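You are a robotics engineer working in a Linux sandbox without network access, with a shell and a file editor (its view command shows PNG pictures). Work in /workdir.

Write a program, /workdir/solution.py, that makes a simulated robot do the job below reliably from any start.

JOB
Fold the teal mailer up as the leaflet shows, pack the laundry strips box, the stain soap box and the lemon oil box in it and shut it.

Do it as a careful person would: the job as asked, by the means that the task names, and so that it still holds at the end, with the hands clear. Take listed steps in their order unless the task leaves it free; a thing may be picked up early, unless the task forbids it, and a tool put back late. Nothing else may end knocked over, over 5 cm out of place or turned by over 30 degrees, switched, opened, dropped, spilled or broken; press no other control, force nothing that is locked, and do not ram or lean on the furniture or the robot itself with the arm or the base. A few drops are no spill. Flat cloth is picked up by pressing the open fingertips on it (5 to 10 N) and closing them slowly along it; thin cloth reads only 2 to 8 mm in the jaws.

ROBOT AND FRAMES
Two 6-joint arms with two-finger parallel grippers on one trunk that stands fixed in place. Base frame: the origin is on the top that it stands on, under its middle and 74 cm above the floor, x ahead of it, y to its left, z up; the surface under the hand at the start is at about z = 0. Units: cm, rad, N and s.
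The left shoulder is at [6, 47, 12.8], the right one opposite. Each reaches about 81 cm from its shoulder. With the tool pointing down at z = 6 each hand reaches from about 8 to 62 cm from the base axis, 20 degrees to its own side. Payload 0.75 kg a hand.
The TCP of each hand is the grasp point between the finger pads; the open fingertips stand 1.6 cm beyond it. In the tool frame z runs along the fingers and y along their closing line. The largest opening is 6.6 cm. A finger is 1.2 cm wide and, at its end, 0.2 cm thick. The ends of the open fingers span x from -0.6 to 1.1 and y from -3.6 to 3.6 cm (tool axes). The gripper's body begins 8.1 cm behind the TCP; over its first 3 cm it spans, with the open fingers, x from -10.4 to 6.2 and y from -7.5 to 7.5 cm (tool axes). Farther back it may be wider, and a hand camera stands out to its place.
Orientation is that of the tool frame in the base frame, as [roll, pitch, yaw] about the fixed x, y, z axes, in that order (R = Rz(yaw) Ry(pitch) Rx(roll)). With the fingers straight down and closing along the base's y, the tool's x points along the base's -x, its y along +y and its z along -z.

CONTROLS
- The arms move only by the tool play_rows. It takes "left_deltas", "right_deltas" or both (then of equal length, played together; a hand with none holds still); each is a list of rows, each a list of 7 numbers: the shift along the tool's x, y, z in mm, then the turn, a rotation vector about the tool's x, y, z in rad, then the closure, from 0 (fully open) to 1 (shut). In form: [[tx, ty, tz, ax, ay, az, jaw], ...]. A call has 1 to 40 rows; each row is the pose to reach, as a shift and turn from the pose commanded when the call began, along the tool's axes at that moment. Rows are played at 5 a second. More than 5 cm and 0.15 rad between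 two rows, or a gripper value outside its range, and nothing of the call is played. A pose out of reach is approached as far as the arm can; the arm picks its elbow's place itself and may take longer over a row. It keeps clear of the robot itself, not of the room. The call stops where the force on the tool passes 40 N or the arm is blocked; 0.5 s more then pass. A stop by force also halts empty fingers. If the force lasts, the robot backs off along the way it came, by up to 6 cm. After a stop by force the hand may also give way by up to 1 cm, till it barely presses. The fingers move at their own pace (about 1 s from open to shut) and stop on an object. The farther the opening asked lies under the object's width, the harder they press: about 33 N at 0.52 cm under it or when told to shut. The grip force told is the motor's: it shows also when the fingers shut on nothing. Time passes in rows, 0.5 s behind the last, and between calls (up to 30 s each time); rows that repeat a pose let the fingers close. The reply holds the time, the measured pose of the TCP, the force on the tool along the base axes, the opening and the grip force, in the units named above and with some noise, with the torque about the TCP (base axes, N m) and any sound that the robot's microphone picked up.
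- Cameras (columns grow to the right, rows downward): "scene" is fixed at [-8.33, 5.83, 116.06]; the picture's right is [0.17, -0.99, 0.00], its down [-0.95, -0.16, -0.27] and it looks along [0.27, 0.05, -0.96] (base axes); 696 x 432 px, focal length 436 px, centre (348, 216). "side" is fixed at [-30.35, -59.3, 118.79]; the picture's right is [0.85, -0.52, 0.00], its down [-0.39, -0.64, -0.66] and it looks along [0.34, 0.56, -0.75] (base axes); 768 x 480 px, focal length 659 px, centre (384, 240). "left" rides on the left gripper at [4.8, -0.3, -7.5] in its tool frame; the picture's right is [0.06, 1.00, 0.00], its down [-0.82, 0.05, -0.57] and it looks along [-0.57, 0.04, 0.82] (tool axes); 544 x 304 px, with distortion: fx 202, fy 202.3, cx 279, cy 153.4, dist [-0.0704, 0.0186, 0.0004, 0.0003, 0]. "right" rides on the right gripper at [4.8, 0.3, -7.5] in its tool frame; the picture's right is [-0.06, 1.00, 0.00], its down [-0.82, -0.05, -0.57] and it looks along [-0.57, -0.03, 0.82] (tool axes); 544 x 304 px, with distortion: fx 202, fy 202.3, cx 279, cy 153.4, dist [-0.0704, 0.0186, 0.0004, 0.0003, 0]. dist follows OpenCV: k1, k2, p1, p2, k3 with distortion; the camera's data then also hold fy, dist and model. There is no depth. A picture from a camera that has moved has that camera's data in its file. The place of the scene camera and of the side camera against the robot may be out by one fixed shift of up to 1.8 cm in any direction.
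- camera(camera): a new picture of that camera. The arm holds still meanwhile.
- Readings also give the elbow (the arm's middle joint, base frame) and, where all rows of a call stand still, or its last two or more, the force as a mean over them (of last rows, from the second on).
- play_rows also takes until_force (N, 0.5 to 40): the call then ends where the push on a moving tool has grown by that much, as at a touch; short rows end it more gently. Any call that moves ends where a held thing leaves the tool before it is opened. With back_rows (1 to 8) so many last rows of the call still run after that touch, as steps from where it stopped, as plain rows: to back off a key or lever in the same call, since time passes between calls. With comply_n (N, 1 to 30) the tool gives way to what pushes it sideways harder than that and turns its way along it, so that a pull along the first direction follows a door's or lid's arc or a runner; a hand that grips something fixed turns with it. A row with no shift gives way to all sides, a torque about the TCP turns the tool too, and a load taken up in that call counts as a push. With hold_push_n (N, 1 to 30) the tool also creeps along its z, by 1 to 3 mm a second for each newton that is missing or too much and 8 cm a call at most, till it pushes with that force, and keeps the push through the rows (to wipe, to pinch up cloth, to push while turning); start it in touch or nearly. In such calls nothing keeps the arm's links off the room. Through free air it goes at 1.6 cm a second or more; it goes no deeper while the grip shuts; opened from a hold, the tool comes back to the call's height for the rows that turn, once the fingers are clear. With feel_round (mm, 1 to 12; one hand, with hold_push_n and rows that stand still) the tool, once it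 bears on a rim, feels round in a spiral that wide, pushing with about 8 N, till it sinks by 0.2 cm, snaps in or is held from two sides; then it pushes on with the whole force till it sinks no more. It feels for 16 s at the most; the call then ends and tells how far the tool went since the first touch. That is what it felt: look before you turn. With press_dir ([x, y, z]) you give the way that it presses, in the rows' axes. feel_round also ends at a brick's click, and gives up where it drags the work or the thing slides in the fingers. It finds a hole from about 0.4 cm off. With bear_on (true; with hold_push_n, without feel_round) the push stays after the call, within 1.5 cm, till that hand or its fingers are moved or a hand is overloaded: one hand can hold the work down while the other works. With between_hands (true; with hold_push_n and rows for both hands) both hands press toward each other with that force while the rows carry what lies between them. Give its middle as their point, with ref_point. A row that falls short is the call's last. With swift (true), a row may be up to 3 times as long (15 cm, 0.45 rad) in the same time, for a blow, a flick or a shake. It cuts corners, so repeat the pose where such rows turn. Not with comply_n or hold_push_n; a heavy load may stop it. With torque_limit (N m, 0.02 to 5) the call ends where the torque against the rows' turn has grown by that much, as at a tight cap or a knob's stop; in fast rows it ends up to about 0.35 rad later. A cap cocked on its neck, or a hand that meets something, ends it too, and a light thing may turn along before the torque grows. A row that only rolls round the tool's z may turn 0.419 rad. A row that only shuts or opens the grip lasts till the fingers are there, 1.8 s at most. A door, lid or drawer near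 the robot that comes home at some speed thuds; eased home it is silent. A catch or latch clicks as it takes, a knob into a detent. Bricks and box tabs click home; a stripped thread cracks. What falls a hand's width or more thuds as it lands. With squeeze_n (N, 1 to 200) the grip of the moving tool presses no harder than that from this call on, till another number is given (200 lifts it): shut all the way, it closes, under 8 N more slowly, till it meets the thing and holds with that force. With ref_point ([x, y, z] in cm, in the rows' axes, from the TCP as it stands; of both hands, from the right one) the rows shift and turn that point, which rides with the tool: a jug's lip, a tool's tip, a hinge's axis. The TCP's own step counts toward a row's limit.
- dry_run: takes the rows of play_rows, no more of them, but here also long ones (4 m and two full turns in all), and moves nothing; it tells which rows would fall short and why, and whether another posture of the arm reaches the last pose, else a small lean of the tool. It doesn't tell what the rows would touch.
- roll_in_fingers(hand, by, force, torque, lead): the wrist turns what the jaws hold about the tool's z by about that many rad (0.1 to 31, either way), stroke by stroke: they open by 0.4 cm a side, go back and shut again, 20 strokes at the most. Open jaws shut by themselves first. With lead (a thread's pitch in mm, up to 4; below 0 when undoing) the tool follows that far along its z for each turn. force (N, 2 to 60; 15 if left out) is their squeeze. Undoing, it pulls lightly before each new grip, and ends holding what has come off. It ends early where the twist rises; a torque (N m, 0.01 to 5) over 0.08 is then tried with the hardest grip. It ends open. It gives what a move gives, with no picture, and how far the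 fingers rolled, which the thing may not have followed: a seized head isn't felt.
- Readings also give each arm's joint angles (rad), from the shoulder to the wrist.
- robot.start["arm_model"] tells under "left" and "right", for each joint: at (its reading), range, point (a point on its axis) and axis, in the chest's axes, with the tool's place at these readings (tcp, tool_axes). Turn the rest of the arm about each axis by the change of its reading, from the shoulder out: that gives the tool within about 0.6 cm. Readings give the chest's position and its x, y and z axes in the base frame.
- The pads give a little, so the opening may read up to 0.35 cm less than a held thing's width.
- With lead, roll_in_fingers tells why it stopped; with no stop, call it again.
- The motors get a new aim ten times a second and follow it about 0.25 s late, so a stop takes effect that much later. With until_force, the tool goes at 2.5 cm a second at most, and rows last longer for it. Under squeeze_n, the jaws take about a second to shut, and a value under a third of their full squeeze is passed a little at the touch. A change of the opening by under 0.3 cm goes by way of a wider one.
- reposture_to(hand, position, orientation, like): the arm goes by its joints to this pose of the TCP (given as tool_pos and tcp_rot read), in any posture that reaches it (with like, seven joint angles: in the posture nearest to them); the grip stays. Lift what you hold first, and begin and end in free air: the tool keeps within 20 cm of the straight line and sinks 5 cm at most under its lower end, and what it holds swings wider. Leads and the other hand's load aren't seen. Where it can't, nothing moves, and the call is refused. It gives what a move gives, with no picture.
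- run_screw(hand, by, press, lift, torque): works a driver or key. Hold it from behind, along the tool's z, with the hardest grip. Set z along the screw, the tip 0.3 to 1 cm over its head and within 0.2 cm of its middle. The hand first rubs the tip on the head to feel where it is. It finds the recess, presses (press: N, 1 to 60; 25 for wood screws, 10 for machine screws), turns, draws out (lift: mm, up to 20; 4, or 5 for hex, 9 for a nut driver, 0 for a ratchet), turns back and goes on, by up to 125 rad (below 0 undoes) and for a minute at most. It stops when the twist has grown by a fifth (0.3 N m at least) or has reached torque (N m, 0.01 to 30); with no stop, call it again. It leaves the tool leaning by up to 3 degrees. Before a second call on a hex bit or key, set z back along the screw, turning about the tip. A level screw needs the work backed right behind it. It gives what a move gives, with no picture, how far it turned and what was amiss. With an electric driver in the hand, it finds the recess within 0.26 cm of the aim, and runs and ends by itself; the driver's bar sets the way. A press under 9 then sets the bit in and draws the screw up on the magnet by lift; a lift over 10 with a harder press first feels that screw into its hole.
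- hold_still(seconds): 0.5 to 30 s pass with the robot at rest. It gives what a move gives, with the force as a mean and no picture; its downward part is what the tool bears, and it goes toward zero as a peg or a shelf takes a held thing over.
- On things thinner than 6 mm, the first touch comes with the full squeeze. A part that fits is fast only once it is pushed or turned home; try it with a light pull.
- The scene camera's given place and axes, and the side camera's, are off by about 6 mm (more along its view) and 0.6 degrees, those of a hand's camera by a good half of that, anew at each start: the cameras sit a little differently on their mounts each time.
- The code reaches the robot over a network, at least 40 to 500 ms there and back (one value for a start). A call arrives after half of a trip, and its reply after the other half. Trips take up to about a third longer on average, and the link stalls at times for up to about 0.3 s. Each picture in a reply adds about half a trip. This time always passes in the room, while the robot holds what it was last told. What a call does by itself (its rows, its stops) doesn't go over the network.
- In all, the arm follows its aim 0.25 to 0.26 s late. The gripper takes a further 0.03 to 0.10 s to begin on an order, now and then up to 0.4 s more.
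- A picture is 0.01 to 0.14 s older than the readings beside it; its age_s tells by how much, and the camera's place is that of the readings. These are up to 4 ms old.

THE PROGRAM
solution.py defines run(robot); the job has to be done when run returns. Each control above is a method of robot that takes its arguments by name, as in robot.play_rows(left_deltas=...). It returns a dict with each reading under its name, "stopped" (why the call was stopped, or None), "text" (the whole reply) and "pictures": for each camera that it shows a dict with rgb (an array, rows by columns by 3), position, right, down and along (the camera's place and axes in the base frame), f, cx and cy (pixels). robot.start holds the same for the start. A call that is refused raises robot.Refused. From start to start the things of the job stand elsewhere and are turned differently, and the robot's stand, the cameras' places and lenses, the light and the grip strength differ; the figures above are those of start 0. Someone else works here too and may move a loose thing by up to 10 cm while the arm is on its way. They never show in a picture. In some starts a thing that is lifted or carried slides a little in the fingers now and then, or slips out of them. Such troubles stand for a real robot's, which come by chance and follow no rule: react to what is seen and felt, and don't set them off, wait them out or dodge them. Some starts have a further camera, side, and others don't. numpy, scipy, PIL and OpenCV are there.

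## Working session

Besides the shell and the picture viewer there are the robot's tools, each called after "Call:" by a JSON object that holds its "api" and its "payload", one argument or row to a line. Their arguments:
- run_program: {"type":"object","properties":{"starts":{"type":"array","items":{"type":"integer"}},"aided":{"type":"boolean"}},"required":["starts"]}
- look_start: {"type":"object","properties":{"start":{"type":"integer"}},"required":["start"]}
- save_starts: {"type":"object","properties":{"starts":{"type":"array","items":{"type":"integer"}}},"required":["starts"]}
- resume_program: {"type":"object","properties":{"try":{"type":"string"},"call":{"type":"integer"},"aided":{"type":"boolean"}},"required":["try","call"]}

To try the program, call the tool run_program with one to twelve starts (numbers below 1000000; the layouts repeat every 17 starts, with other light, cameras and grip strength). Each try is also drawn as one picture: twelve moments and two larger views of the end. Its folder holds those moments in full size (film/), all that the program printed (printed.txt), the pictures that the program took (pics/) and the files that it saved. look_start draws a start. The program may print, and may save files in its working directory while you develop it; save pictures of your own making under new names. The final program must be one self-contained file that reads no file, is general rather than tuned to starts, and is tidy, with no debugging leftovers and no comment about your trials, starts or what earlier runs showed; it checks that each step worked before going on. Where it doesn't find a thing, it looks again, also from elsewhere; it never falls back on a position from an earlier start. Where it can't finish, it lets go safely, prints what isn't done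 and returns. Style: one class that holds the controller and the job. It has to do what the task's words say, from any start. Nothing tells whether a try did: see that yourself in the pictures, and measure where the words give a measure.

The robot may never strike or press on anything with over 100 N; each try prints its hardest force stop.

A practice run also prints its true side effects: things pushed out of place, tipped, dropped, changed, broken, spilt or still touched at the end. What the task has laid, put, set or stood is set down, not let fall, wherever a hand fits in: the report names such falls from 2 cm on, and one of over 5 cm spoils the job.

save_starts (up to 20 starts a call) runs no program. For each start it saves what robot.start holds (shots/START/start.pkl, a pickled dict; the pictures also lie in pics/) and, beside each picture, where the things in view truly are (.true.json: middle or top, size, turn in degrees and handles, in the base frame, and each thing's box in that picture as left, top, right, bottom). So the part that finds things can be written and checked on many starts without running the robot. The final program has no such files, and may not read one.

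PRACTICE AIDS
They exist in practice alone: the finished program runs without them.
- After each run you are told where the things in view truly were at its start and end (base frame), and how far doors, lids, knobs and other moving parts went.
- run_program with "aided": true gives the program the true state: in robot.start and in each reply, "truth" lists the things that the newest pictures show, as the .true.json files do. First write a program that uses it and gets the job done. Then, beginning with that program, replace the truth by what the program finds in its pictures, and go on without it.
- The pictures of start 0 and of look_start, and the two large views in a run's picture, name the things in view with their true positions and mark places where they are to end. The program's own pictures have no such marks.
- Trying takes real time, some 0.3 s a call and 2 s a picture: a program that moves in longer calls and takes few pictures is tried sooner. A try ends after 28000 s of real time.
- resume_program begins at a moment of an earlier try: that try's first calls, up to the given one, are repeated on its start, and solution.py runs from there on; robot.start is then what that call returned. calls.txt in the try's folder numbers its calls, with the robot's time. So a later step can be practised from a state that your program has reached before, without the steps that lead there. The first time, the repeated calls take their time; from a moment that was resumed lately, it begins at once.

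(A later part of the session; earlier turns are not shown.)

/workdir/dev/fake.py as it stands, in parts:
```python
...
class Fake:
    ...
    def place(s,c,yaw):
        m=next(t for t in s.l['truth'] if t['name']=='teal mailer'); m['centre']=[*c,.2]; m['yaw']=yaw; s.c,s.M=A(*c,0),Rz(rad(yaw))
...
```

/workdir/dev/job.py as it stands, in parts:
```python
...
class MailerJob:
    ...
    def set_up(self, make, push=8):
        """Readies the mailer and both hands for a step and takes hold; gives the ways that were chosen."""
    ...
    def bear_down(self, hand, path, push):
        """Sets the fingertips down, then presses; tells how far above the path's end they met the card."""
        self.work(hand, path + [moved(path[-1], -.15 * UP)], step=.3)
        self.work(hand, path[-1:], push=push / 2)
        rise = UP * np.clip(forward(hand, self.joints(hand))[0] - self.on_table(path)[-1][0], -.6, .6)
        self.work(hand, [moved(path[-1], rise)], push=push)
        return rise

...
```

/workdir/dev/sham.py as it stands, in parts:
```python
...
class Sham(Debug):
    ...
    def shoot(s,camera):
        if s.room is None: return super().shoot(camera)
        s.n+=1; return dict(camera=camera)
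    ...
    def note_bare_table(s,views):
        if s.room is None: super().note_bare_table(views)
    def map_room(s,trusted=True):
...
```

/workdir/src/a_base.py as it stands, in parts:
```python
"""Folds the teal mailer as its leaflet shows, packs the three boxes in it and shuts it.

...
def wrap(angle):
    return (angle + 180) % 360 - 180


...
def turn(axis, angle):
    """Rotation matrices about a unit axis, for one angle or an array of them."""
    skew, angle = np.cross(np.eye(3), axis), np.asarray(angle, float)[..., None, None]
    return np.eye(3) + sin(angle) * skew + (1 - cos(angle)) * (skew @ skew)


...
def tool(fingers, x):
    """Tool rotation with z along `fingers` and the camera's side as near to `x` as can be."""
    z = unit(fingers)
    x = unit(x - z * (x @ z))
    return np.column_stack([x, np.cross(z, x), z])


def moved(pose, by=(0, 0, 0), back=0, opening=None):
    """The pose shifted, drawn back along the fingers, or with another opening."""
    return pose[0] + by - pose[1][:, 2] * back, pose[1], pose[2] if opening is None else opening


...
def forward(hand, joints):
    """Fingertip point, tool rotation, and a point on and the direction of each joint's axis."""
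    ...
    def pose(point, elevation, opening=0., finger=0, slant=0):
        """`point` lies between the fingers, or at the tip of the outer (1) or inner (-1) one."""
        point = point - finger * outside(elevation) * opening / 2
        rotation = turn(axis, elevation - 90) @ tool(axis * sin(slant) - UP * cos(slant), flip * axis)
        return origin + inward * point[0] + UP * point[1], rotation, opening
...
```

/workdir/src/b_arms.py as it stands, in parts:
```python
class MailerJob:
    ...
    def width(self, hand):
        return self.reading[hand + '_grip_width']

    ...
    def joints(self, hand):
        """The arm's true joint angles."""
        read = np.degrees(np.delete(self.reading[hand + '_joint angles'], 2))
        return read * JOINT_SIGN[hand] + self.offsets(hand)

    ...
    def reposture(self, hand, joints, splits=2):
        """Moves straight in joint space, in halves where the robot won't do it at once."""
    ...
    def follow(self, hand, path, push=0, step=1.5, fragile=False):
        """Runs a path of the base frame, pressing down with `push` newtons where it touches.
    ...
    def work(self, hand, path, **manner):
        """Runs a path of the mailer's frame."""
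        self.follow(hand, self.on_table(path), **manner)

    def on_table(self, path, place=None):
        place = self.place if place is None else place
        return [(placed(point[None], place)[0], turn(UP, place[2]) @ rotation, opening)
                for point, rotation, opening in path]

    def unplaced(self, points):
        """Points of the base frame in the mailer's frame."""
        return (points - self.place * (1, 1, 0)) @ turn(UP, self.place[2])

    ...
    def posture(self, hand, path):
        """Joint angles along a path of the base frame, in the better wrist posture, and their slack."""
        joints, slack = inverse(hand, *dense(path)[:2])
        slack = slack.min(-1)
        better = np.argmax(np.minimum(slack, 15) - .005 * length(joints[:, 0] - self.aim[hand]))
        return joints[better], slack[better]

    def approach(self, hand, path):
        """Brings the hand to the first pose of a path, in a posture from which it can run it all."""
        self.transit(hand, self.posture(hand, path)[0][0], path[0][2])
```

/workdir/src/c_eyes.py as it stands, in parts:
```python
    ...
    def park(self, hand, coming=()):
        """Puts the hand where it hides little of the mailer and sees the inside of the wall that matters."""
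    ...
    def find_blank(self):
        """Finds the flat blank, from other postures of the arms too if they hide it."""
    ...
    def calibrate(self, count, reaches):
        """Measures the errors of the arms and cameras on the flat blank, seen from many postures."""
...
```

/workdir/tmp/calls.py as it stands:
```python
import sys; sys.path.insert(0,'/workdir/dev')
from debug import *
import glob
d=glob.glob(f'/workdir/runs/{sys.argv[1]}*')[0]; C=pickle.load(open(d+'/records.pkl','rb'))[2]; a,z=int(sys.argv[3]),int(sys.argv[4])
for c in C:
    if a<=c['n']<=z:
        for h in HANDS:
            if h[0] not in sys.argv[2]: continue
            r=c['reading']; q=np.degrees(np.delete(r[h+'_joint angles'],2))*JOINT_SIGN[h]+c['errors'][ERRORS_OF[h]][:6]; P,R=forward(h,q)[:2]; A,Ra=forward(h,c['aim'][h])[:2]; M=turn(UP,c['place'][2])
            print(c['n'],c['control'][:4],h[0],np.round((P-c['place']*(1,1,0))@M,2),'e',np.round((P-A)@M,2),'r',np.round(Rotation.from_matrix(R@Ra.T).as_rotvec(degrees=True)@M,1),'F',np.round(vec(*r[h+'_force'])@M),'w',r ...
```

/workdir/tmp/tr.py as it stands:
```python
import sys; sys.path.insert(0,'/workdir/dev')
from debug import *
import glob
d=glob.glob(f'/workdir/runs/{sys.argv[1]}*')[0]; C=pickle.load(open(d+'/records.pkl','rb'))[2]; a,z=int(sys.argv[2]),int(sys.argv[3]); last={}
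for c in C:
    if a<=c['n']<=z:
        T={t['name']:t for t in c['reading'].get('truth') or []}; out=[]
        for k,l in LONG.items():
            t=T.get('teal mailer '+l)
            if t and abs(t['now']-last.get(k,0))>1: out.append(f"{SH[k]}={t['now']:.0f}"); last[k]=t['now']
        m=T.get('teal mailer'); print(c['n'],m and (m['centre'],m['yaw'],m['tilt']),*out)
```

View /workdir/tmp/a.png

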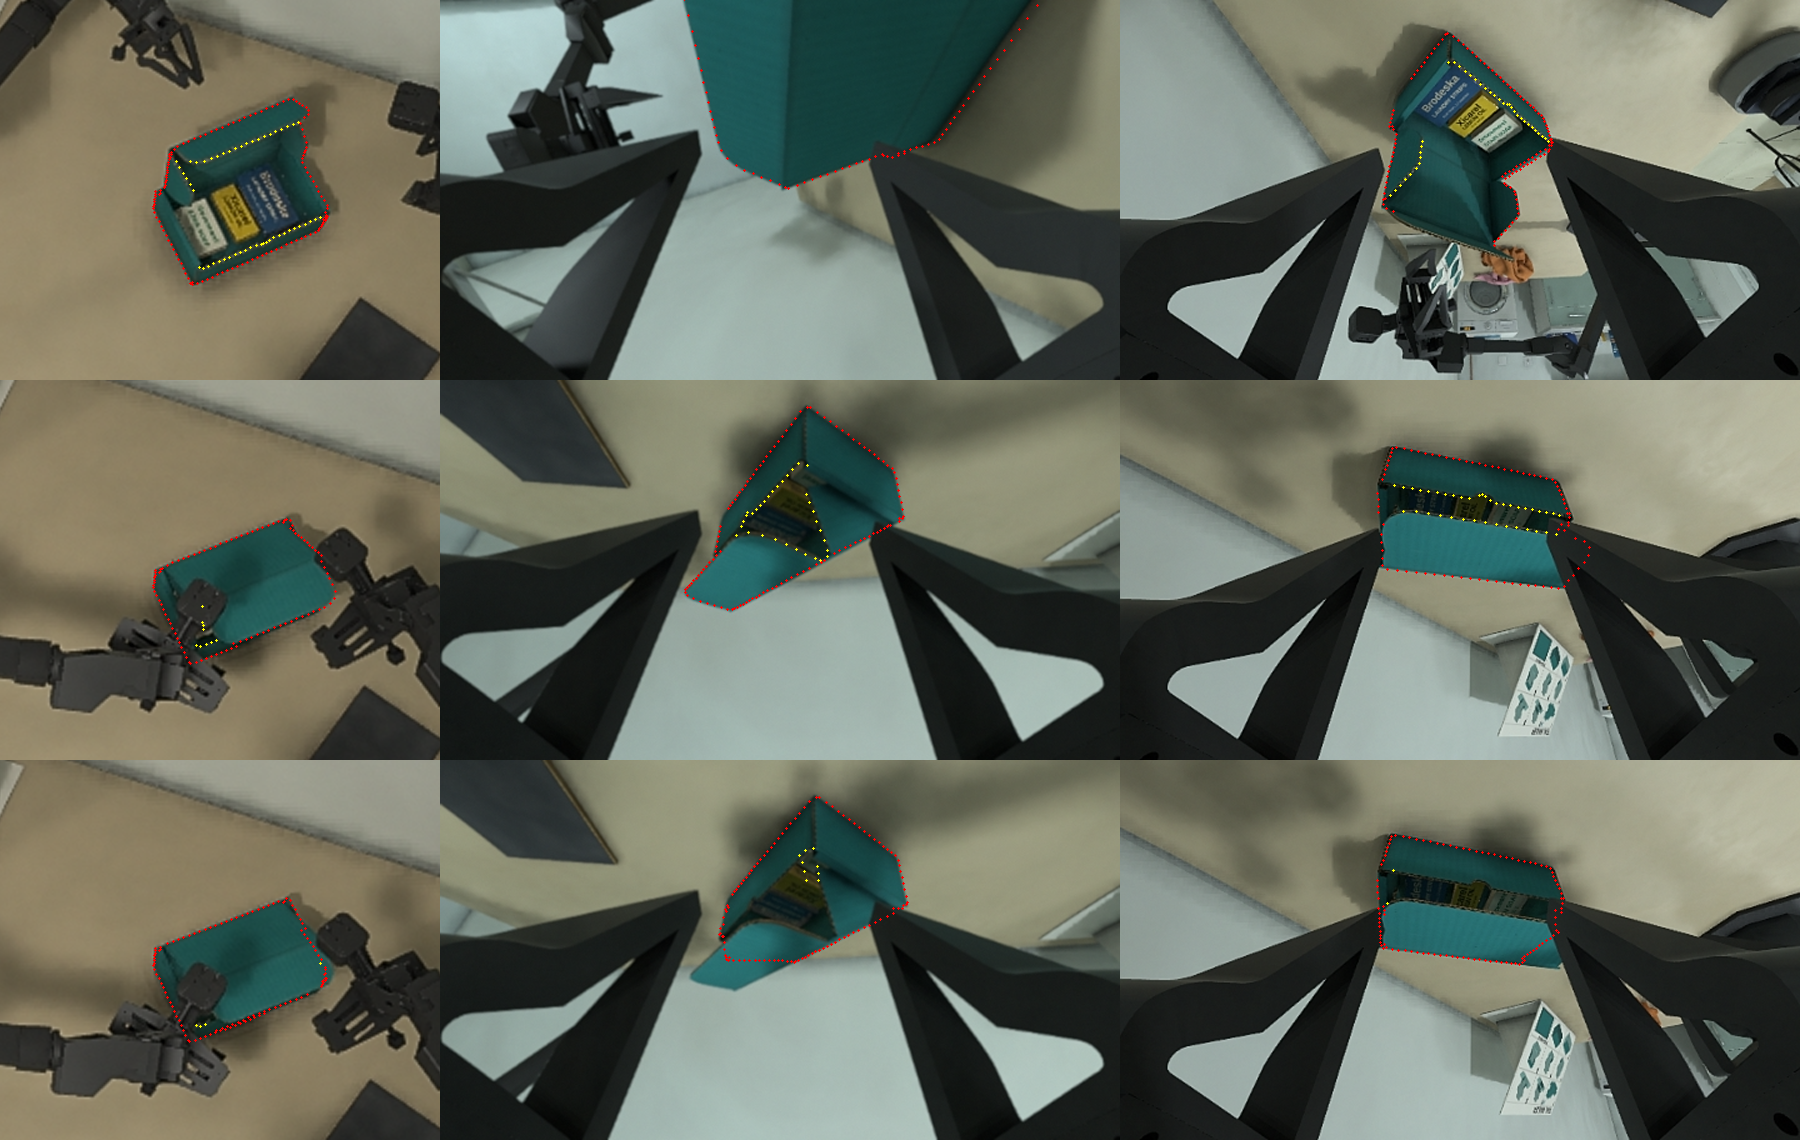

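```bash
cd /workdir; for r in "068_start5 552 720" "068_start1 690 920" "068_start7 500 662"; do echo $r; python tmp/tr.py $r | grep -E "Tk=|wR=|wL=" | sed -E 's/\(\[.*\) //' | grep -oE "^[0-9]+|(Tk|wR|wL|Lid|B)=[-0-9]+" | tr '\n' ' '; echo; done; cat dev/replay.py; cat tmp/ed.py; cat build.sh; cat solution.py
```

```text
068_start5 552 720
558 Lid=-4 Tk=111 559 Lid=4 Tk=72 562 Lid=3 Tk=60 604 Lid=8 wR=30 605 wR=32 606 Lid=14 wR=23 607 Lid=8 wR=20 608 B=91 Lid=3 wR=13 612 Tk=58 634 Lid=1 wR=172 636 wR=140 638 wR=96 681 Lid=-2 Tk=51 wL=172 683 Lid=0 wL=141 685 B=89 wL=97 
068_start1 690 920
698 B=85 Lid=-1 Tk=98 699 Lid=4 Tk=73 701 Tk=72 702 Tk=55 706 Lid=2 Tk=54 731 Tk=56 732 Lid=-2 Tk=96 736 Lid=2 Tk=76 737 Tk=55 782 Lid=6 wR=27 784 Lid=16 wR=20 786 B=91 Lid=4 wR=12 790 Tk=54 828 Lid=1 wR=172 830 wR=142 832 wR=94 876 wL=172 878 wL=140 880 B=90 wL=98 908 Tk=47 
068_start7 500 662
525 Tk=2 526 Lid=1 Tk=134 527 Tk=75 530 Tk=70 572 Lid=-0 wR=172 574 wR=141 576 B=90 wR=94 621 Tk=69 wL=172 623 wL=140 625 B=89 wL=94 
import sys; sys.path.insert(0,'/workdir/dev')
from debug import *
import glob
class Rob:
    class Refused(Exception): pass
def open_run(name):
    d=glob.glob(f'/workdir/runs/{name}*')[0]; R=pickle.load(open(d+'/records.pkl','rb')); recs,pics=R[:2]
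    files=[f for f in sorted(glob.glob(d+'/pics/*.png'),key=lambda f:int(os.path.basename(f).split('_')[0])) if not os.path.basename(f).startswith('000')]
    files=files[len(files)-len(pics):]
    for p,f in zip(pics,files): assert f.endswith(p['camera']+'.png'),(f,p['camera']); p['file']=f
    r=Rob(); r.start=pickle.load(open('/workdir/shots/0/start.pkl','rb')); b=Debug(r,'/dev/null'); b.out=sys.stdout
    b.P={p['n']:p for p in pics}; b.recs=recs; b.dir=d; b.calls=R[2] if len(R)>2 else None
    cps=sorted(glob.glob(d+'/cp*.pkl'))
    if cps: b.load(cps[-1])
    return b
def view(b,n):
    p=b.P[n]; pic=dict(p['picture'],rgb=cv2.imread(p['file'])[...,::-1].copy())
    b.robot.camera=lambda camera: dict(pictures={camera:pic})
    v=MailerJob.shoot(b,p['camera']); v['read']=p['read']; v['n']=n; v['stand']=b.camera_stand(v,b.errors); return v
def restore(b,st): b.place=st['place'].copy(); b.angle=dict(st['angle']); b.errors=st['errors'].copy()
def draw(b,v,scale=1):
    im=v['picture']['rgb'][...,::-1].copy(); im=cv2.resize(im,None,fx=scale,fy=scale,interpolation=cv2.INTER_CUBIC)
    _,_,line,px,_=b.expected_edges(v,panel_frames(b.angle))
    for q,l in zip(px,line): cv2.circle(im,tuple(np.int32(np.clip((q+.5)*scale,-9,9999))),1,(0,255,255) if l else (0,0,255),-1)
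    return im
import glob
def sub(old,new,count=1):
    hits=[p for p in sorted(glob.glob('/workdir/src/*.py')) if old in open(p).read()]
    assert len(hits)==1 and (count!=1 or open(hits[0]).read().count(old)==1),(len(hits),old[:80])
    s=open(hits[0]).read(); open(hits[0],'w').write(s.replace(old,new))
def method(name,new):
    """replace a whole method"""
    import re
    for p in sorted(glob.glob('/workdir/src/*.py')):
        s=open(p).read(); m=re.search(r'(    @staticmethod\n)?    def '+name+r'\(.*?(?=\n    def |\n    @static|\n    # ---|\n\ndef |\Z)',s,re.S)
        if m: open(p,'w').write(s[:m.start()]+(new.strip('\n')+'\n' if new else '')+s[m.end()+(0 if new else 1):]); return
    raise KeyError(name)
#!/bin/bash
cd /workdir; cat src/[a-f]_*.py > dev/job.py; python3 -m py_compile dev/job.py
import sys
sys.path.insert(0,'/workdir/dev')
def run(robot):
    import debug
    debug.main(robot)
```

```bash
cd /workdir; python tmp/calls.py 068_start5 l 555 561; python tmp/calls.py 068_start1 r 695 703;  python tmp/calls.py 068_start1 r 729 738; sed -n '/== 13/,/== 14/p' runs/068_start7/log.txt; python tmp/calls.py 068_start7 lr 523 529; sed -n 696,704p runs/068_start1/calls.txt;  python tmp/calls.py 068_start5 lr 603 608; python tmp/calls.py 068_start5 lr 633 637;
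```

```text
555 play l [-12.01   8.32  27.65] e [-0.13  0.03 -0.44] r [-0.9 -0.1  0. ] F [-1.  0.  1.] w 3.47 g 0.1  
556 play l [-5.78  8.03 22.77] e [ 0.02  0.   -0.18] r [ 0.2  0.3 -0.1] F [ 1. -0.  2.] w 3.47 g 0.0  
557 play l [-5.77  8.04 22.43] e [ 0.03  0.02 -0.53] r [-0.3  0.4 -0. ] F [-1. -3.  1.] w 0.17 g 33.3  
558 play l [-5.65  5.01 20.85] e [ 0.15 -0.35  3.35] r [-2.  -6.3 -3.7] F [-4. -9. 26.] w 1.62 g 32.6  
559 play l [-5.89  4.95 20.86] e [-0.09  0.23  0.15] r [-0.2 -0.8  0.3] F [-0.  1. -0.] w 0.18 g 32.7  
560 repo l [-5.87  4.97 20.94] e [0.03 0.02 0.08] r [-0.2 -0.3  0. ] F [-0. -3. -0.] w 0.18 g 32.9  
561 play l [-5.87  4.97 20.94] e [0.03 0.02 0.08] r [-0.2 -0.3  0. ] F [-1. -2. -1.] w 0.18 g 33.0  
695 play r [-12.3    7.57  28.2 ] e [-0.16  0.13  0.05] r [-0.3 -0.2  0.1] F [-1. -3. -1.] w 3.51 g 0.1  
696 play r [-5.71  6.98 22.73] e [ 0.09 -0.08 -0.27] r [-0.2  0.2 -0.2] F [-1. -1.  1.] w 3.51 g 0.0  
697 play r [-5.69  7.09 22.48] e [ 0.11  0.03 -0.53] r [-0.3  0.2 -0. ] F [-1.  2.  4.] w 0.19 g 29.5  
698 play r [-5.44  3.99 21.01] e [ 0.36 -0.59  3.55] r [-2.4 -6.6 -4.6] F [-4. -8. 31.] w 2.48 g 30.1  
699 play r [-5.57  3.82 21.06] e [ 0.23 -0.02  0.41] r [ 0.5 -0.7 -0.1] F [1. 0. 0.] w 0.19 g 30.5  
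700 repo r [-5.57  3.87 21.11] e [-0.    0.05  0.06] r [-0.2 -0.2  0.1] F [0. 0. 0.] w 0.19 g 30.1  
701 play r [-5.51  3.83 21.14] e [0.06 0.02 0.09] r [-0.2 -0.1 -0.1] F [-0. -0. -0.] w 0.19 g 30.2  
702 play r [-5.53  3.94 21.45] e [0.04 0.12 0.39] r [ 0.1 -0.4  0.1] F [-0.  1. -2.] w 3.22 g 0.1  
703 play r [-11.57  -1.13  22.84] e [ 0.16 -0.02 -0.07] r [-0.  -0.4 -0.3] F [2. 3. 0.] w 3.22 g 0.0  
729 play r [-12.31   1.29  24.63] e [-0.12  0.09 -0.13] r [-0.4 -0.1  0.6] F [ 1.  4. -1.] w 3.5 g 0.0  
730 play r [-5.75  4.97 21.62] e [ 0.05  0.05 -0.04] r [ 0.2  0.1 -0. ] F [-2. -4.  0.] w 3.5 g 0.1  
731 play r [-5.7   5.04 21.68] e [0.1  0.12 0.01] r [ 0.3 -0.2 -0. ] F [-2. -4. -0.] w 0.19 g 30.3  
732 play r [-5.35  4.54 20.71] e [ 0.45 -0.69  3.37] r [-2.1 -5.9 -4.4] F [ -4. -10.  27.] w 2.49 g 30.2  
733 play r [-5.5   4.02 20.26] e [ 0.3  -0.28  1.08] r [-0.4 -2.1 -0.8] F [2. 3. 3.] w 0.34 g 30.1  
734 repo r [-5.5   4.01 20.33] e [-0.   -0.01  0.07] r [-0.8 -0.7 -0.1] F [ 0. -1. -0.] w 0.29 g 30.1  
735 play r [-5.5   4.01 20.33] e [-0.   -0.01  0.07] r [-0.9 -0.7 -0.2] F [ 0. -0.  0.] w 0.28 g 30.0  
736 play r [-5.35  3.84 20.6 ] e [ 0.15 -0.18  0.34] r [ 0.2 -0.6 -0.7] F [ 1. -0. -2.] w 3.31 g 0.6  
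737 play r [-11.59  -1.01  19.72] e [ 0.07 -0.02 -0.08] r [-0.1 -0.2 -0.1] F [ 2.  4. -2.] w 3.28 g 0.1  
738 repo r [-11.61  -1.07  19.78] e [ 0.05 -0.08 -0.02] r [-0.  -0.2 -0.1] F [ 2.  4. -2.] w 3.28 g 0.0  
512 == 13 fold the tuck flap  cpu 57
512   plan stay c0.8 right#0/4 m1.1 r0.8 left#6/12 m1.8 r1.8
520  glance 38.3,-9.8,-89 off -0.6,-0.3,-1 
523    hold l [-9.95 -1.3   4.2 ] [ 0.    0.42 -0.91] w 0.83 F [-1.  4.  9.]
542 look 38.2,-10.0,-89 off -0.5,-0.2,-1 Tk=69/70 wL=-6/0
542 == 14 fold the right wing  cpu 59
523 play l [-9.96 -1.18  3.75] e [-0.01  0.12 -0.45] r [ 0.   0.4 -0. ] F [-4. -1.  9.] w 0.83 g 32.7  
523 play r [12.03  6.55 28.31] e [-0.01  0.03  0.15] r [0.2 0.4 0.2] F [ 1. -3. -2.] w 3.49 g 0.0  
524 play l [-9.96 -1.18  3.75] e [-0.01  0.12 -0.45] r [ 0.   0.4 -0.1] F [-3. -3.  8.] w 0.83 g 33.1  
524 play r [ 5.71  6.56 22.89] e [-0.09 -0.14 -0.12] r [-0.3  0.   0.1] F [-0. -0.  1.] w 3.49 g 0.1  
525 play l [-9.92 -1.17  3.7 ] e [ 0.03  0.13 -0.5 ] r [ 0.   0.4 -0.1] F [-2. -1. 10.] w 0.83 g 32.9  
525 play r [ 5.7   6.67 22.8 ] e [-0.1  -0.04 -0.21] r [-0.4 -0.  -0.2] F [1. 0. 4.] w 0.19 g 32.7  
526 play l [-9.92 -1.17  3.7 ] e [ 0.03  0.13 -0.5 ] r [ 0.   0.5 -0.2] F [-0. -0. 10.] w 0.83 g 32.8  
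526 play r [ 5.68  4.26 17.57] e [-0.12 -0.13  0.14] r [0.3 0.2 0.4] F [ 0. -3.  7.] w 0.19 g 33.1  
527 play l [-9.95 -1.12  3.7 ] e [-0.    0.18 -0.5 ] r [ 0.   0.5 -0.2] F [ 1. -0. 10.] w 0.83 g 33.1  
527 play r [ 5.65  3.48 20.63] e [-0.15 -0.1   0.06] r [-0.3  0.4  0.2] F [-1. -0.  0.] w 0.19 g 33.1  
528 repo l [-9.95 -1.12  3.7 ] e [-0.    0.18 -0.5 ] r [ 0.   0.5 -0.2] F [-3. -0. 10.] w 0.83 g 33.7  
528 repo r [ 5.61  3.52 20.66] e [-0.05  0.04  0.03] r [-0.1  0.  -0.2] F [-0.  0.  1.] w 0.19 g 32.9  
529 play l [-9.95 -1.12  3.7 ] e [-0.    0.18 -0.5 ] r [ 0.   0.5 -0.2] F [-0. -1. 10.] w 0.83 g 32.5  
529 play r [ 5.62  3.54 20.67] e [-0.04  0.05  0.04] r [-0.1  0.  -0.2] F [-0.  1.  0.] w 0.19 g 33.1  
696 1039.1 s play_rows
697 1040.6 s play_rows
698 1048.7 s play_rows
699 1052.8 s play_rows
700 1053.7 s reposture_to
701 1054.6 s play_rows
702 1056.1 s play_rows
703 1057.8 s play_rows
704 1058.7 s reposture_to
603 play l [-9.93 -1.01  4.28] e [0.02 0.29 0.08] r [ 0.4  0.  -0. ] F [-2. -5. 11.] w 0.84 g 32.9  
603 play r [17.56 12.8  14.75] e [ 0.13  0.18 -0.58] r [-0.3 -0.7 -0.4] F [ 1. -3.  0.] w 0.0 g 26.2  
604 play l [-10.27  -0.86   4.23] e [-0.32  0.44  0.03] r [ 0.3 -0.1  0.7] F [-3. -3. 10.] w 0.84 g 32.7  
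604 play r [ 5.53  7.34 13.31] e [0.53 1.17 0.06] r [ 0.1  0.2 -1.2] F [ 9. -2.  3.] w 0.28 g 0.0  
605 play l [-10.26  -0.83   4.27] e [-0.31  0.47  0.07] r [ 0.3 -0.1  0.7] F [-3. -5. 10.] w 0.84 g 33.6  
605 play r [ 5.42  7.1  13.25] e [0.42 0.94 0.  ] r [-0.   0.2 -0.7] F [ 8. -2.  2.] w 0.0 g 26.1  
606 play l [-10.21  -0.85   4.27] e [-0.26  0.45  0.07] r [ 0.3  0.5 -0.6] F [-3. -4. 12.] w 0.85 g 32.3  
606 play r [ 6.3   8.92 13.29] e [1.3  2.75 0.04] r [ 0.7  0.3 -2.5] F [2. 4. 0.] w 6.55 g 0.1  
607 repo l [-10.23  -0.84   4.27] e [-0.28  0.46  0.07] r [ 0.4  0.6 -0.8] F [-2. -3. 11.] w 0.85 g 33.1  
607 repo r [ 6.55  9.63 13.49] e [0.25 0.71 0.19] r [ 0.4  0.5 -0.5] F [ 4. -0. -0.] w 6.57 g 0.0  
608 play l [-10.14  -0.87   4.27] e [-0.19  0.43  0.07] r [ 0.4  0.6 -0.9] F [-1. -3. 10.] w 0.85 g 33.3  
608 play r [13.76  8.42 16.46] e [-0.06 -0.08 -0.02] r [0. 0. 0.] F [-3.  3. -1.] w 6.58 g 0.0  
633 play l [-9.91 -1.02  4.32] e [0.04 0.28 0.12] r [ 0.4 -0.1 -0.1] F [-1. -4. 10.] w 0.82 g 33.2  
633 play r [17.44 10.81 15.7 ] e [ 0.01  0.07 -0.38] r [-0.1 -0.3 -0.1] F [ 0. -1.  0.] w 0.0 g 23.1  
634 play l [-10.1   -0.95   4.25] e [-0.15  0.35  0.05] r [ 0.3 -0.3  0.9] F [-0. -2. 11.] w 0.82 g 32.9  
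634 play r [ 5.02  5.99 13.27] e [0.02 0.02 0.03] r [ 0.3 -0.2  0.2] F [ 7. -4.  2.] w 0.71 g 21.9  
635 play l [-10.1   -0.95   4.25] e [-0.15  0.35  0.05] r [ 0.3 -0.3  0.9] F [-1. -3.  9.] w 0.82 g 33.8  
635 play r [ 4.96  6.08 13.32] e [-0.04  0.11  0.08] r [ 0.3 -0.1  0.2] F [ 6. -3.  2.] w 0.71 g 21.7  
636 play l [-10.1   -0.95   4.25] e [-0.15  0.35  0.05] r [ 0.3 -0.3  0.8] F [-1. -3. 11.] w 0.82 g 33.3  
636 play r [ 5.    6.07 13.36] e [-0.    0.1   0.12] r [0.1 0.  0.4] F [-1.  0.  1.] w 6.61 g 0.1  
637 repo l [-10.1   -0.95   4.25] e [-0.15  0.35  0.05] r [ 0.3 -0.3  0.8] F [-0. -3. 11.] w 0.82 g 33.4  
637 repo r [ 4.99  6.07 13.31] e [-0.01 -0.   -0.05] r [-0.1 -0.1  0. ] F [ 3. -3.  1.] w 6.61 g 0.1  
```

```bash
cd /workdir; cat > dev/x_slide.py <<'EOF'
view=b.find_blank(); b.scene_eye=view['stand'][0]; b.ahead=1
b.note_bare_table([view]); b.map_room(trusted=False); b.calibrate(3,(2.5,1.8,1.2,.7,.5)); b.map_room()
b.hand_at={1:'right',-1:'left'}; h='left'; b.park('right')
def truth():
    b.shoot('scene'); m=b.T['teal mailer']; b.place=vec(*m['centre'][:2],m['yaw']); return b.place.copy()
def trial(push,opening,lean,roll,by,spot=(0,2)):
    p0=truth()
    rot=turn(UP,roll)@turn(V,lean)@tool(-UP,U)
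    touch=vec(*spot,2*MID+.6*sin(lean)),rot,opening
    path=b.on_table([moved(touch,4*UP),touch])+b.on_table([touch],p0+by)
    if b.posture(h,path)[1]<2: b.log('no reach',roll,lean); return
    if trial.first: b.approach(h,b.on_table([moved(touch,10*UP)])+path); trial.first=False
    try:
        b.work(h,[moved(touch,4*UP),moved(touch,UP)],step=2)
        b.bear_down(h,[touch],push)
        point,rotation,op=b.pose(h); grip=[(b.unplaced(point),turn(UP,-b.place[2])@rotation,op)]
        f0=b.reading[h+'_force']
        b.follow(h,[b.on_table(grip,p0+by*t)[0] for t in np.linspace(0,1,8)],push)
        f1=b.reading[h+'_force']; z=forward(h,b.joints(h))[0][2]
        b.follow(h,[moved(b.pose(h),4*UP)])
    except InterruptedError as e:
        b.reposture(h,b.joints(h)); b.follow(h,[moved(b.pose(h),4*UP)]); f0=f1=z=0
    b.log('push',push,'op',opening,'lean',lean,'roll',roll,'want',by,'got',truth()-p0,'F',f0,f1,'z',round(z,2),'grip z',round(point[2],2))
trial.first=True
roll=max(range(0,360,45),key=lambda r:b.posture(h,b.on_table([(vec(0,2,3),turn(UP,r)@tool(-UP,U),6.6)]))[1]-.01*abs(wrap(r-270)))
trial(8,6.6,0,roll,vec(6,-3,0))
trial(16,6.6,0,roll,vec(6,0,0))
trial(8,6.6,0,roll,vec(0,0,-15))
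trial(16,6.6,0,roll,vec(0,0,-15))
trial(24,6.6,0,roll,vec(0,0,15))
trial(24,6.6,0,roll,vec(-4,0,0))
trial(4,6.6,0,roll,vec(4,0,0))
trial(12,6.6,20,roll,vec(-4,0,0))
trial(12,6.6,-20,roll,vec(4,0,0))
trial(12,0,0,roll,vec(-4,0,0))
trial(12,6.6,0,roll,vec(4,0,0))
trial(12,6.6,0,roll,vec(-4,2,-12),(0,15))
trial(12,6.6,0,roll,vec(4,-2,12),(0,15))
EOF
cat > dev/x_close.py <<'EOF'
def tr(tag):
    T=b.T; g=lambda l:T.get('teal mailer '+l,{}).get('now',-99); m=T['teal mailer']
    b.log(tag,f"B {g('back wall'):.0f} lid {g('lid'):.0f} tuck {g('tuck flap'):.0f} wings {g('right lid wing'):.0f} {g('left lid wing'):.0f} at",b.unplaced(vec(*m['centre'])),m['yaw'],m['tilt'],'w',b.width(hand),'g',b.reading[hand+'_gripper_force'])
(hand,(_,bend,lower,press),*_),=b.set_up(b.closing)
b.log(b.angle['back'],b.angle['lid'],b.angle['tuck']); tr('start')
for name,stage in (('bend',bend),('lower',lower),('press',press)):
    for k in range(0,len(stage),2):
        b.work(hand,stage[k:k+2]); tr(f'{name} {k}')
EOF
echo '{"exp":"/workdir/dev/x_slide.py","jobs":[{"at":["068_start5",697],"cp":16,"exp":"/workdir/dev/x_close.py"}]}' > dev/cfg.json
```

```text
(no output)
```

Call:
{"api": "resume_program", "payload": {
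  "try": "068_start5",
  "call": 697,
  "aided": true
}}

```text
start 5: the program ran to its end; ended at 1141 s after 47 calls; force stops 0; side effects: sample box lid is still touched; sample box flap is still touched; picture: runs/069_start5/film.png
truly, at the start (base frame, cm): teal mailer middle [9.7, 28.1, 0.2], turned -90.0 degrees; laundry strips box middle [15.1, -15.4, 1.7], turned 72.0 degrees; teal mailer inside top [10.1, 28.1, 0.3], turned -90.0 degrees; stain soap box middle [23.7, -18.2, 1.8], turned 72.0 degrees; lemon oil box middle [31.8, -20.7, 1.8], turned 72.0 degrees; teal mailer tuck flap middle [38.9, 28.3, 0.2], turned to -0.0 degrees (shut 90.0, open 0.0); teal mailer lid middle [29.4, 28.2, 0.2], turned to -0.0 degrees (shut 90.0, open 0.0); teal mailer right lid wing middle [29.6, 16.3, 0.2], turned to 0.0 degrees (shut 90.0, open 0.0); small black board middle [23.5, -18.1, 0.5], turned 72.0 degrees; teal mailer back wall middle [19.7, 28.2, 0.2], turned to -0.0 degrees (shut 90.0, open 0.0); teal mailer left lid wing middle [29.4, 40.1, 0.2], turned to 0.0 degrees (shut 90.0, open 0.0); teal mailer right back ear middle [19.6, 15.3, 0.2], turned to 0.0 degrees (shut 90.0, open 0.0); teal mailer left back ear middle [19.5, 41.0, 0.2], turned to 0.0 degrees (shut 90.0, open 0.0); teal mailer right inner wall middle [9.8, 6.5, 0.2], turned to 0.0 degrees (shut 90.0, open 0.0); teal mailer right wall top middle [9.8, 10.3, 0.2], turned to 0.0 degrees (shut 90.0, open 0.0); teal mailer right outer wall middle [9.8, 14.2, 0.2], turned to 0.0 degrees (shut 90.0, open 0.0)
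truly, at the end (base frame, cm): teal mailer middle [44.6, 5.7, 0.2], turned -46.0 degrees; laundry strips box middle [48.6, 2.3, 1.1], turned -137.0 degrees; stain soap box middle [40.7, 10.3, 1.2], turned -138.0 degrees; lemon oil box middle [44.8, 6.2, 1.2], turned -135.0 degrees; teal mailer tuck flap middle [38.0, -0.6, 6.8], turned to 16.8 degrees (shut 90.0, open 0.0); teal mailer front wall middle [39.8, 1.1, 3.7], turned to 86.9 degrees (shut 90.0, open 0.0); teal mailer lid middle [44.7, 5.9, 7.4], turned to 88.9 degrees (shut 90.0, open 0.0); teal mailer left front ear middle [34.9, 10.4, 3.7], turned to 89.6 degrees (shut 90.0, open 0.0); teal mailer right front ear middle [48.9, -4.0, 3.7], turned to 89.6 degrees (shut 90.0, open 0.0); teal mailer left lid wing middle [38.4, 12.2, 4.8], turned to 95.4 degrees (shut 90.0, open 0.0); teal mailer left wall top middle [37.6, 12.9, 7.3], turned to 78.2 degrees (shut 90.0, open 0.0); teal mailer right lid wing middle [50.8, -0.6, 4.8], turned to 96.0 degrees (shut 90.0, open 0.0); teal mailer right wall top middle [51.5, -1.5, 7.3], turned to 82.5 degrees (shut 90.0, open 0.0); teal mailer right inner wall middle [51.3, -1.2, 3.8], turned to 96.8 degrees (shut 90.0, open 0.0); teal mailer left outer wall middle [37.4, 13.2, 3.7], turned to 89.7 degrees (shut 90.0, open 0.0); teal mailer right outer wall middle [51.8, -1.7, 3.7], turned to 89.6 degrees (shut 90.0, open 0.0)
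truly, parts that move: teal mailer tuck flap turns from 90 (shut) to 0 (open) degrees: -0 at the start, -0 to 110.8 on the way, 16.8 at the end; teal mailer lid turns from 90 (shut) to 0 (open) degrees: -0 at the start, -4 to 88.9 on the way, 88.9 at the end; teal mailer right lid wing turns from 90 (shut) to 0 (open) degrees: 0 at the start, 0 to 172 on the way, 96 at the end; teal mailer back wall turns from 90 (shut) to 0 (open) degrees: -0 at the start, -0.1 to 91.1 on the way, 89.2 at the end; teal mailer left lid wing turns from 90 (shut) to 0 (open) degrees: 0 at the start, 0 to 172 on the way, 95.4 at the end; teal mailer right back ear turns from 90 (shut) to 0 (open) degrees: 0 at the start, 0 to 143.1 on the way, 89.6 at the end; teal mailer left back ear turns from 90 (shut) to 0 (open) degrees: 0 at the start, 0 to 147.6 on the way, 89.6 at the end; teal mailer right inner wall turns from 90 (shut) to 0 (open) degrees: 0 at the start, 0 to 110.1 on the way, 96.8 at the end
```

Call:
{"api": "run_program", "payload": {
  "starts": [4],
  "aided": true
}}

```text
start 4: the program ran to its end; ended at 169 s after 128 calls; force stops 0; side effects: none; picture: runs/070_start4/film.png
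truly, at the start (base frame, cm): teal mailer middle [10.0, 23.1, 0.2], turned -64.0 degrees; laundry strips box middle [16.9, -22.8, 1.7], turned 128.0 degrees; teal mailer inside top [10.4, 23.3, 0.3], turned -64.0 degrees; stain soap box middle [24.1, -17.3, 1.8], turned 128.0 degrees; lemon oil box middle [30.9, -12.1, 1.8], turned 128.0 degrees; small black board middle [23.9, -17.4, 0.5], turned 128.0 degrees; teal mailer right inner wall middle [19.4, 3.6, 0.2], turned to 0.0 degrees (shut 90.0, open 0.0); teal mailer right lid wing middle [33.0, 21.0, 0.2], turned to 0.0 degrees (shut 90.0, open 0.0); teal mailer right back ear middle [24.5, 15.8, 0.2], turned to 0.0 degrees (shut 90.0, open 0.0); teal mailer right wall top middle [17.8, 7.1, 0.2], turned to 0.0 degrees (shut 90.0, open 0.0); teal mailer lid middle [27.8, 31.7, 0.2], turned to -0.0 degrees (shut 90.0, open 0.0); teal mailer back wall middle [19.0, 27.4, 0.2], turned to -0.0 degrees (shut 90.0, open 0.0); teal mailer right outer wall middle [16.1, 10.6, 0.2], turned to 0.0 degrees (shut 90.0, open 0.0); teal mailer tuck flap middle [36.3, 35.8, 0.2], turned to -0.0 degrees (shut 90.0, open 0.0); teal mailer right front ear middle [6.8, 7.2, 0.2], turned to -0.0 degrees (shut 90.0, open 0.0); teal mailer left lid wing middle [22.7, 42.4, 0.2], turned to 0.0 degrees (shut 90.0, open 0.0)
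truly, at the end (base frame, cm): teal mailer middle [18.2, 19.0, 0.2], turned -61.0 degrees; laundry strips box middle [16.9, -22.8, 1.7], turned 128.0 degrees; teal mailer inside top [18.6, 19.2, 0.3], turned -61.0 degrees; stain soap box middle [24.1, -17.3, 1.8], turned 128.0 degrees; lemon oil box middle [30.9, -12.1, 1.8], turned 128.0 degrees; teal mailer lid middle [35.4, 28.7, 0.2], turned to 0.0 degrees (shut 90.0, open 0.0); teal mailer back wall middle [26.9, 23.9, 0.2], turned to -0.0 degrees (shut 90.0, open 0.0); teal mailer left lid wing middle [29.6, 39.1, 0.2], turned to 0.3 degrees (shut 90.0, open 0.0); teal mailer right lid wing middle [41.3, 18.4, 0.2], turned to 0.2 degrees (shut 90.0, open 0.0); teal mailer left back ear middle [20.5, 35.1, 0.2], turned to 0.3 degrees (shut 90.0, open 0.0); teal mailer tuck flap middle [43.6, 33.4, 0.2], turned to 0.0 degrees (shut 90.0, open 0.0); teal mailer right back ear middle [33.1, 12.6, 0.2], turned to 0.1 degrees (shut 90.0, open 0.0); teal mailer front wall middle [9.6, 14.2, 0.2], turned to 0.1 degrees (shut 90.0, open 0.0); teal mailer right front ear middle [16.0, 3.0, 0.2], turned to 0.0 degrees (shut 90.0, open 0.0); teal mailer left outer wall middle [11.4, 31.1, 0.2], turned to 0.0 degrees (shut 90.0, open 0.0); teal mailer right outer wall middle [25.0, 6.9, 0.2], turned to 0.0 degrees (shut 90.0, open 0.0)
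truly, parts that move: teal mailer right inner wall turns from 90 (shut) to 0 (open) degrees: 0 at the start, 0 to 0 on the way, 0 at the end; teal mailer right lid wing turns from 90 (shut) to 0 (open) degrees: 0 at the start, 0 to 0.2 on the way, 0.2 at the end; teal mailer right back ear turns from 90 (shut) to 0 (open) degrees: 0 at the start, 0 to 0.1 on the way, 0.1 at the end; teal mailer right wall top turns from 90 (shut) to 0 (open) degrees: 0 at the start, 0 to 0 on the way, 0 at the end; teal mailer lid turns from 90 (shut) to 0 (open) degrees: -0 at the start, -0 to 0.1 on the way, 0 at the end; teal mailer back wall turns from 90 (shut) to 0 (open) degrees: -0 at the start, -0.1 to -0 on the way, -0 at the end; teal mailer right outer wall turns from 90 (shut) to 0 (open) degrees: 0 at the start, 0 to 0.1 on the way, 0 at the end; teal mailer tuck flap turns from 90 (shut) to 0 (open) degrees: -0 at the start, -0 to -0 on the way, 0 at the end
```

```bash
cd /workdir; ls -ld --time-style=full-iso runs/069* runs/070*; cat runs/069*/log.txt runs/070*/log.txt | cut -c1-200
```

```text
drwxr-xr-x 4 agent agent 4096 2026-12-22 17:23:42.527461549 +0000 runs/069_start5
drwxr-xr-x 4 agent agent 4096 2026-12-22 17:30:22.167478405 +0000 runs/070_start4
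700 look 43.9,4.9,-75 off -0.1,0.1,0 
700   plan [ 43.5   5.  -45. ] c1.0 left#6/8 m2.7 r1.9
705  glance 43.8,5.0,-75 off -0.0,0.0,0 
708    hold l [-9.95  0.5   4.2 ] [ 0.    0.71 -0.71] w 0.84 F [-3.  2.  1.]
718 look 43.3,4.8,-45 off 0.0,-0.1,0 
718    slid [ 43.87   4.93 -75.33] -> [ 43.27   4.76 -45.2 ]
718   plan stay c1.0 left#6/8 m2.7 r1.9
724  glance 43.3,4.8,-45 off 0.0,-0.1,0 
724 93.02375987506421 -3.8797033165235715 50.95544015132379
724 start B 89 lid 1 tuck 51 wings 96 96 at [ 0.1  -0.03  0.2 ] -45.0 0 w 6.58 g 0.0
725 bend 0 B 89 lid 3 tuck 51 wings 96 96 at [ 0.1  -0.03  0.2 ] -45.0 0 w 5.79 g 0.0
726 bend 2 B 89 lid 6 tuck 63 wings 96 96 at [ 0.1  -0.03  0.2 ] -45.0 0 w 5.53 g 0.4
727 bend 4 B 89 lid 9 tuck 74 wings 96 96 at [ 0.1  -0.03  0.2 ] -45.0 0 w 5.08 g 1.1
728 bend 6 B 89 lid 11 tuck 85 wings 96 96 at [ 0.1  -0.03  0.2 ] -45.0 0 w 4.63 g 1.4
729 bend 8 B 89 lid 13 tuck 94 wings 96 96 at [ 0.1  -0.03  0.2 ] -45.0 0 w 4.08 g 0.8
730 bend 10 B 89 lid 13 tuck 101 wings 96 96 at [ 0.1  -0.03  0.2 ] -45.0 0 w 3.83 g 1.3
731 lower 0 B 89 lid 16 tuck 104 wings 96 96 at [ 0.1  -0.03  0.2 ] -45.0 0 w 3.8 g 1.4
732 lower 2 B 89 lid 26 tuck 104 wings 96 96 at [ 0.1  -0.03  0.2 ] -45.0 0 w 3.8 g 1.5
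733 lower 4 B 89 lid 40 tuck 102 wings 96 96 at [ 0.1  -0.03  0.2 ] -45.0 0 w 3.81 g 3.1
734 lower 6 B 89 lid 53 tuck 98 wings 96 96 at [-0.12  0.46  0.2 ] -46.0 0 w 3.81 g 2.0
735 lower 8 B 89 lid 63 tuck 81 wings 96 96 at [0.02 1.17 0.2 ] -46.0 0 w 3.76 g 0.9
736 lower 10 B 89 lid 70 tuck 78 wings 96 96 at [0.02 1.31 0.2 ] -46.0 0 w 3.72 g 0.2
737 lower 12 B 89 lid 79 tuck 73 wings 96 96 at [0.01 1.59 0.2 ] -46.0 0 w 3.72 g 0.2
738 press 0 B 89 lid 81 tuck 66 wings 96 96 at [0.01 1.59 0.2 ] -46.0 0 w 4.59 g 0.9
739 press 2 B 89 lid 82 tuck 60 wings 96 96 at [0.01 1.59 0.2 ] -46.0 0 w 6.22 g 0.7
740 press 4 B 89 lid 84 tuck 58 wings 96 96 at [0.01 1.59 0.2 ] -46.0 0 w 6.61 g 0.1
741 press 6 B 89 lid 84 tuck 55 wings 96 96 at [0.01 1.59 0.2 ] -46.0 0 w 6.61 g 0.2
742 press 8 B 89 lid 86 tuck 49 wings 96 96 at [0.01 1.59 0.2 ] -46.0 0 w 6.61 g 0.0
743 press 10 B 89 lid 88 tuck 31 wings 96 95 at [0.15 1.6  0.2 ] -46.0 0 w 6.61 g 0.0
744 press 12 B 89 lid 89 tuck 17 wings 96 95 at [0.3 1.6 0.2] -46.0 0 w 6.61 g 0.1
744 cpu 3
21 calib 1479 0.26 10.2,23.1,-63 off -0.2,0.0,-1 
32 push 8 op 6.6 lean 0 roll 270 want [ 6. -3.  0.] got [ 4.4 -2.6  1. ] F [0.7, -2.6, 4.4] [-5.5, 4.9, 10.5] z 0.17 grip z 0.26
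40 push 16 op 6.6 lean 0 roll 270 want [6. 0. 0.] got [ 4.3 -0.5  1. ] F [0.2, -1.1, 18.4] [-10.2, 2.3, 19.2] z 0.15 grip z 0.21
48 push 8 op 6.6 lean 0 roll 270 want [  0.   0. -15.] got [ 0.  -0.1  0. ] F [1.1, -2.4, 10.7] [-1.0, 5.7, 11.7] z 0.17 grip z 0.23
56 push 16 op 6.6 lean 0 roll 270 want [  0.   0. -15.] got [0.  0.1 0. ] F [2.4, -3.8, 17.7] [-3.8, 6.9, 18.5] z 0.16 grip z 0.2
64 push 24 op 6.6 lean 0 roll 270 want [ 0.  0. 15.] got [-0.3  0.   0. ] F [1.4, -2.0, 31.0] [8.1, -3.2, 18.7] z 0.19 grip z 0.17
72 push 24 op 6.6 lean 0 roll 270 want [-4.  0.  0.] got [-2.9  0.4 -1. ] F [2.1, -2.1, 24.9] [8.0, -0.9, 17.8] z 0.22 grip z 0.18
80 push 4 op 6.6 lean 0 roll 270 want [4. 0. 0.] got [ 2.7 -0.4  1. ] F [0.9, -0.3, 14.7] [-5.3, 3.4, 9.1] z 0.16 grip z 0.17
88 push 12 op 6.6 lean 20 roll 270 want [-4.  0.  0.] got [-2.8  0.1 -1. ] F [0.1, -3.5, 7.7] [4.2, -2.7, 9.5] z 0.54 grip z 0.51
96 push 12 op 6.6 lean -20 roll 270 want [4. 0. 0.] got [ 2.8 -0.2  0. ] F [-0.8, -1.8, 3.2] [-8.1, 1.5, 14.8] z 0.22 grip z 0.29
104 push 12 op 0 lean 0 roll 270 want [-4.  0.  0.] got [-3.3  0.2 -1. ] F [-0.6, 1.2, 16.0] [4.8, -1.4, 8.3] z 0.23 grip z 0.17
112 push 12 op 6.6 lean 0 roll 270 want [4. 0. 0.] got [ 3.  -0.4  1. ] F [0.5, -3.8, 12.6] [-8.0, 2.3, 13.9] z 0.16 grip z 0.23
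120 push 12 op 6.6 lean 0 roll 270 want [ -4.   2. -12.] got [-2.  -0.1 -1. ] F [-0.3, 1.0, 24.8] [6.7, -0.3, 8.6] z 0.14 grip z 0.13
128 push 12 op 6.6 lean 0 roll 270 want [ 4. -2. 12.] got [ 2.3 -0.6  3. ] F [-0.5, 0.8, 18.4] [-9.4, 1.0, 16.1] z 0.14 grip z 0.18
128 cpu 6
```

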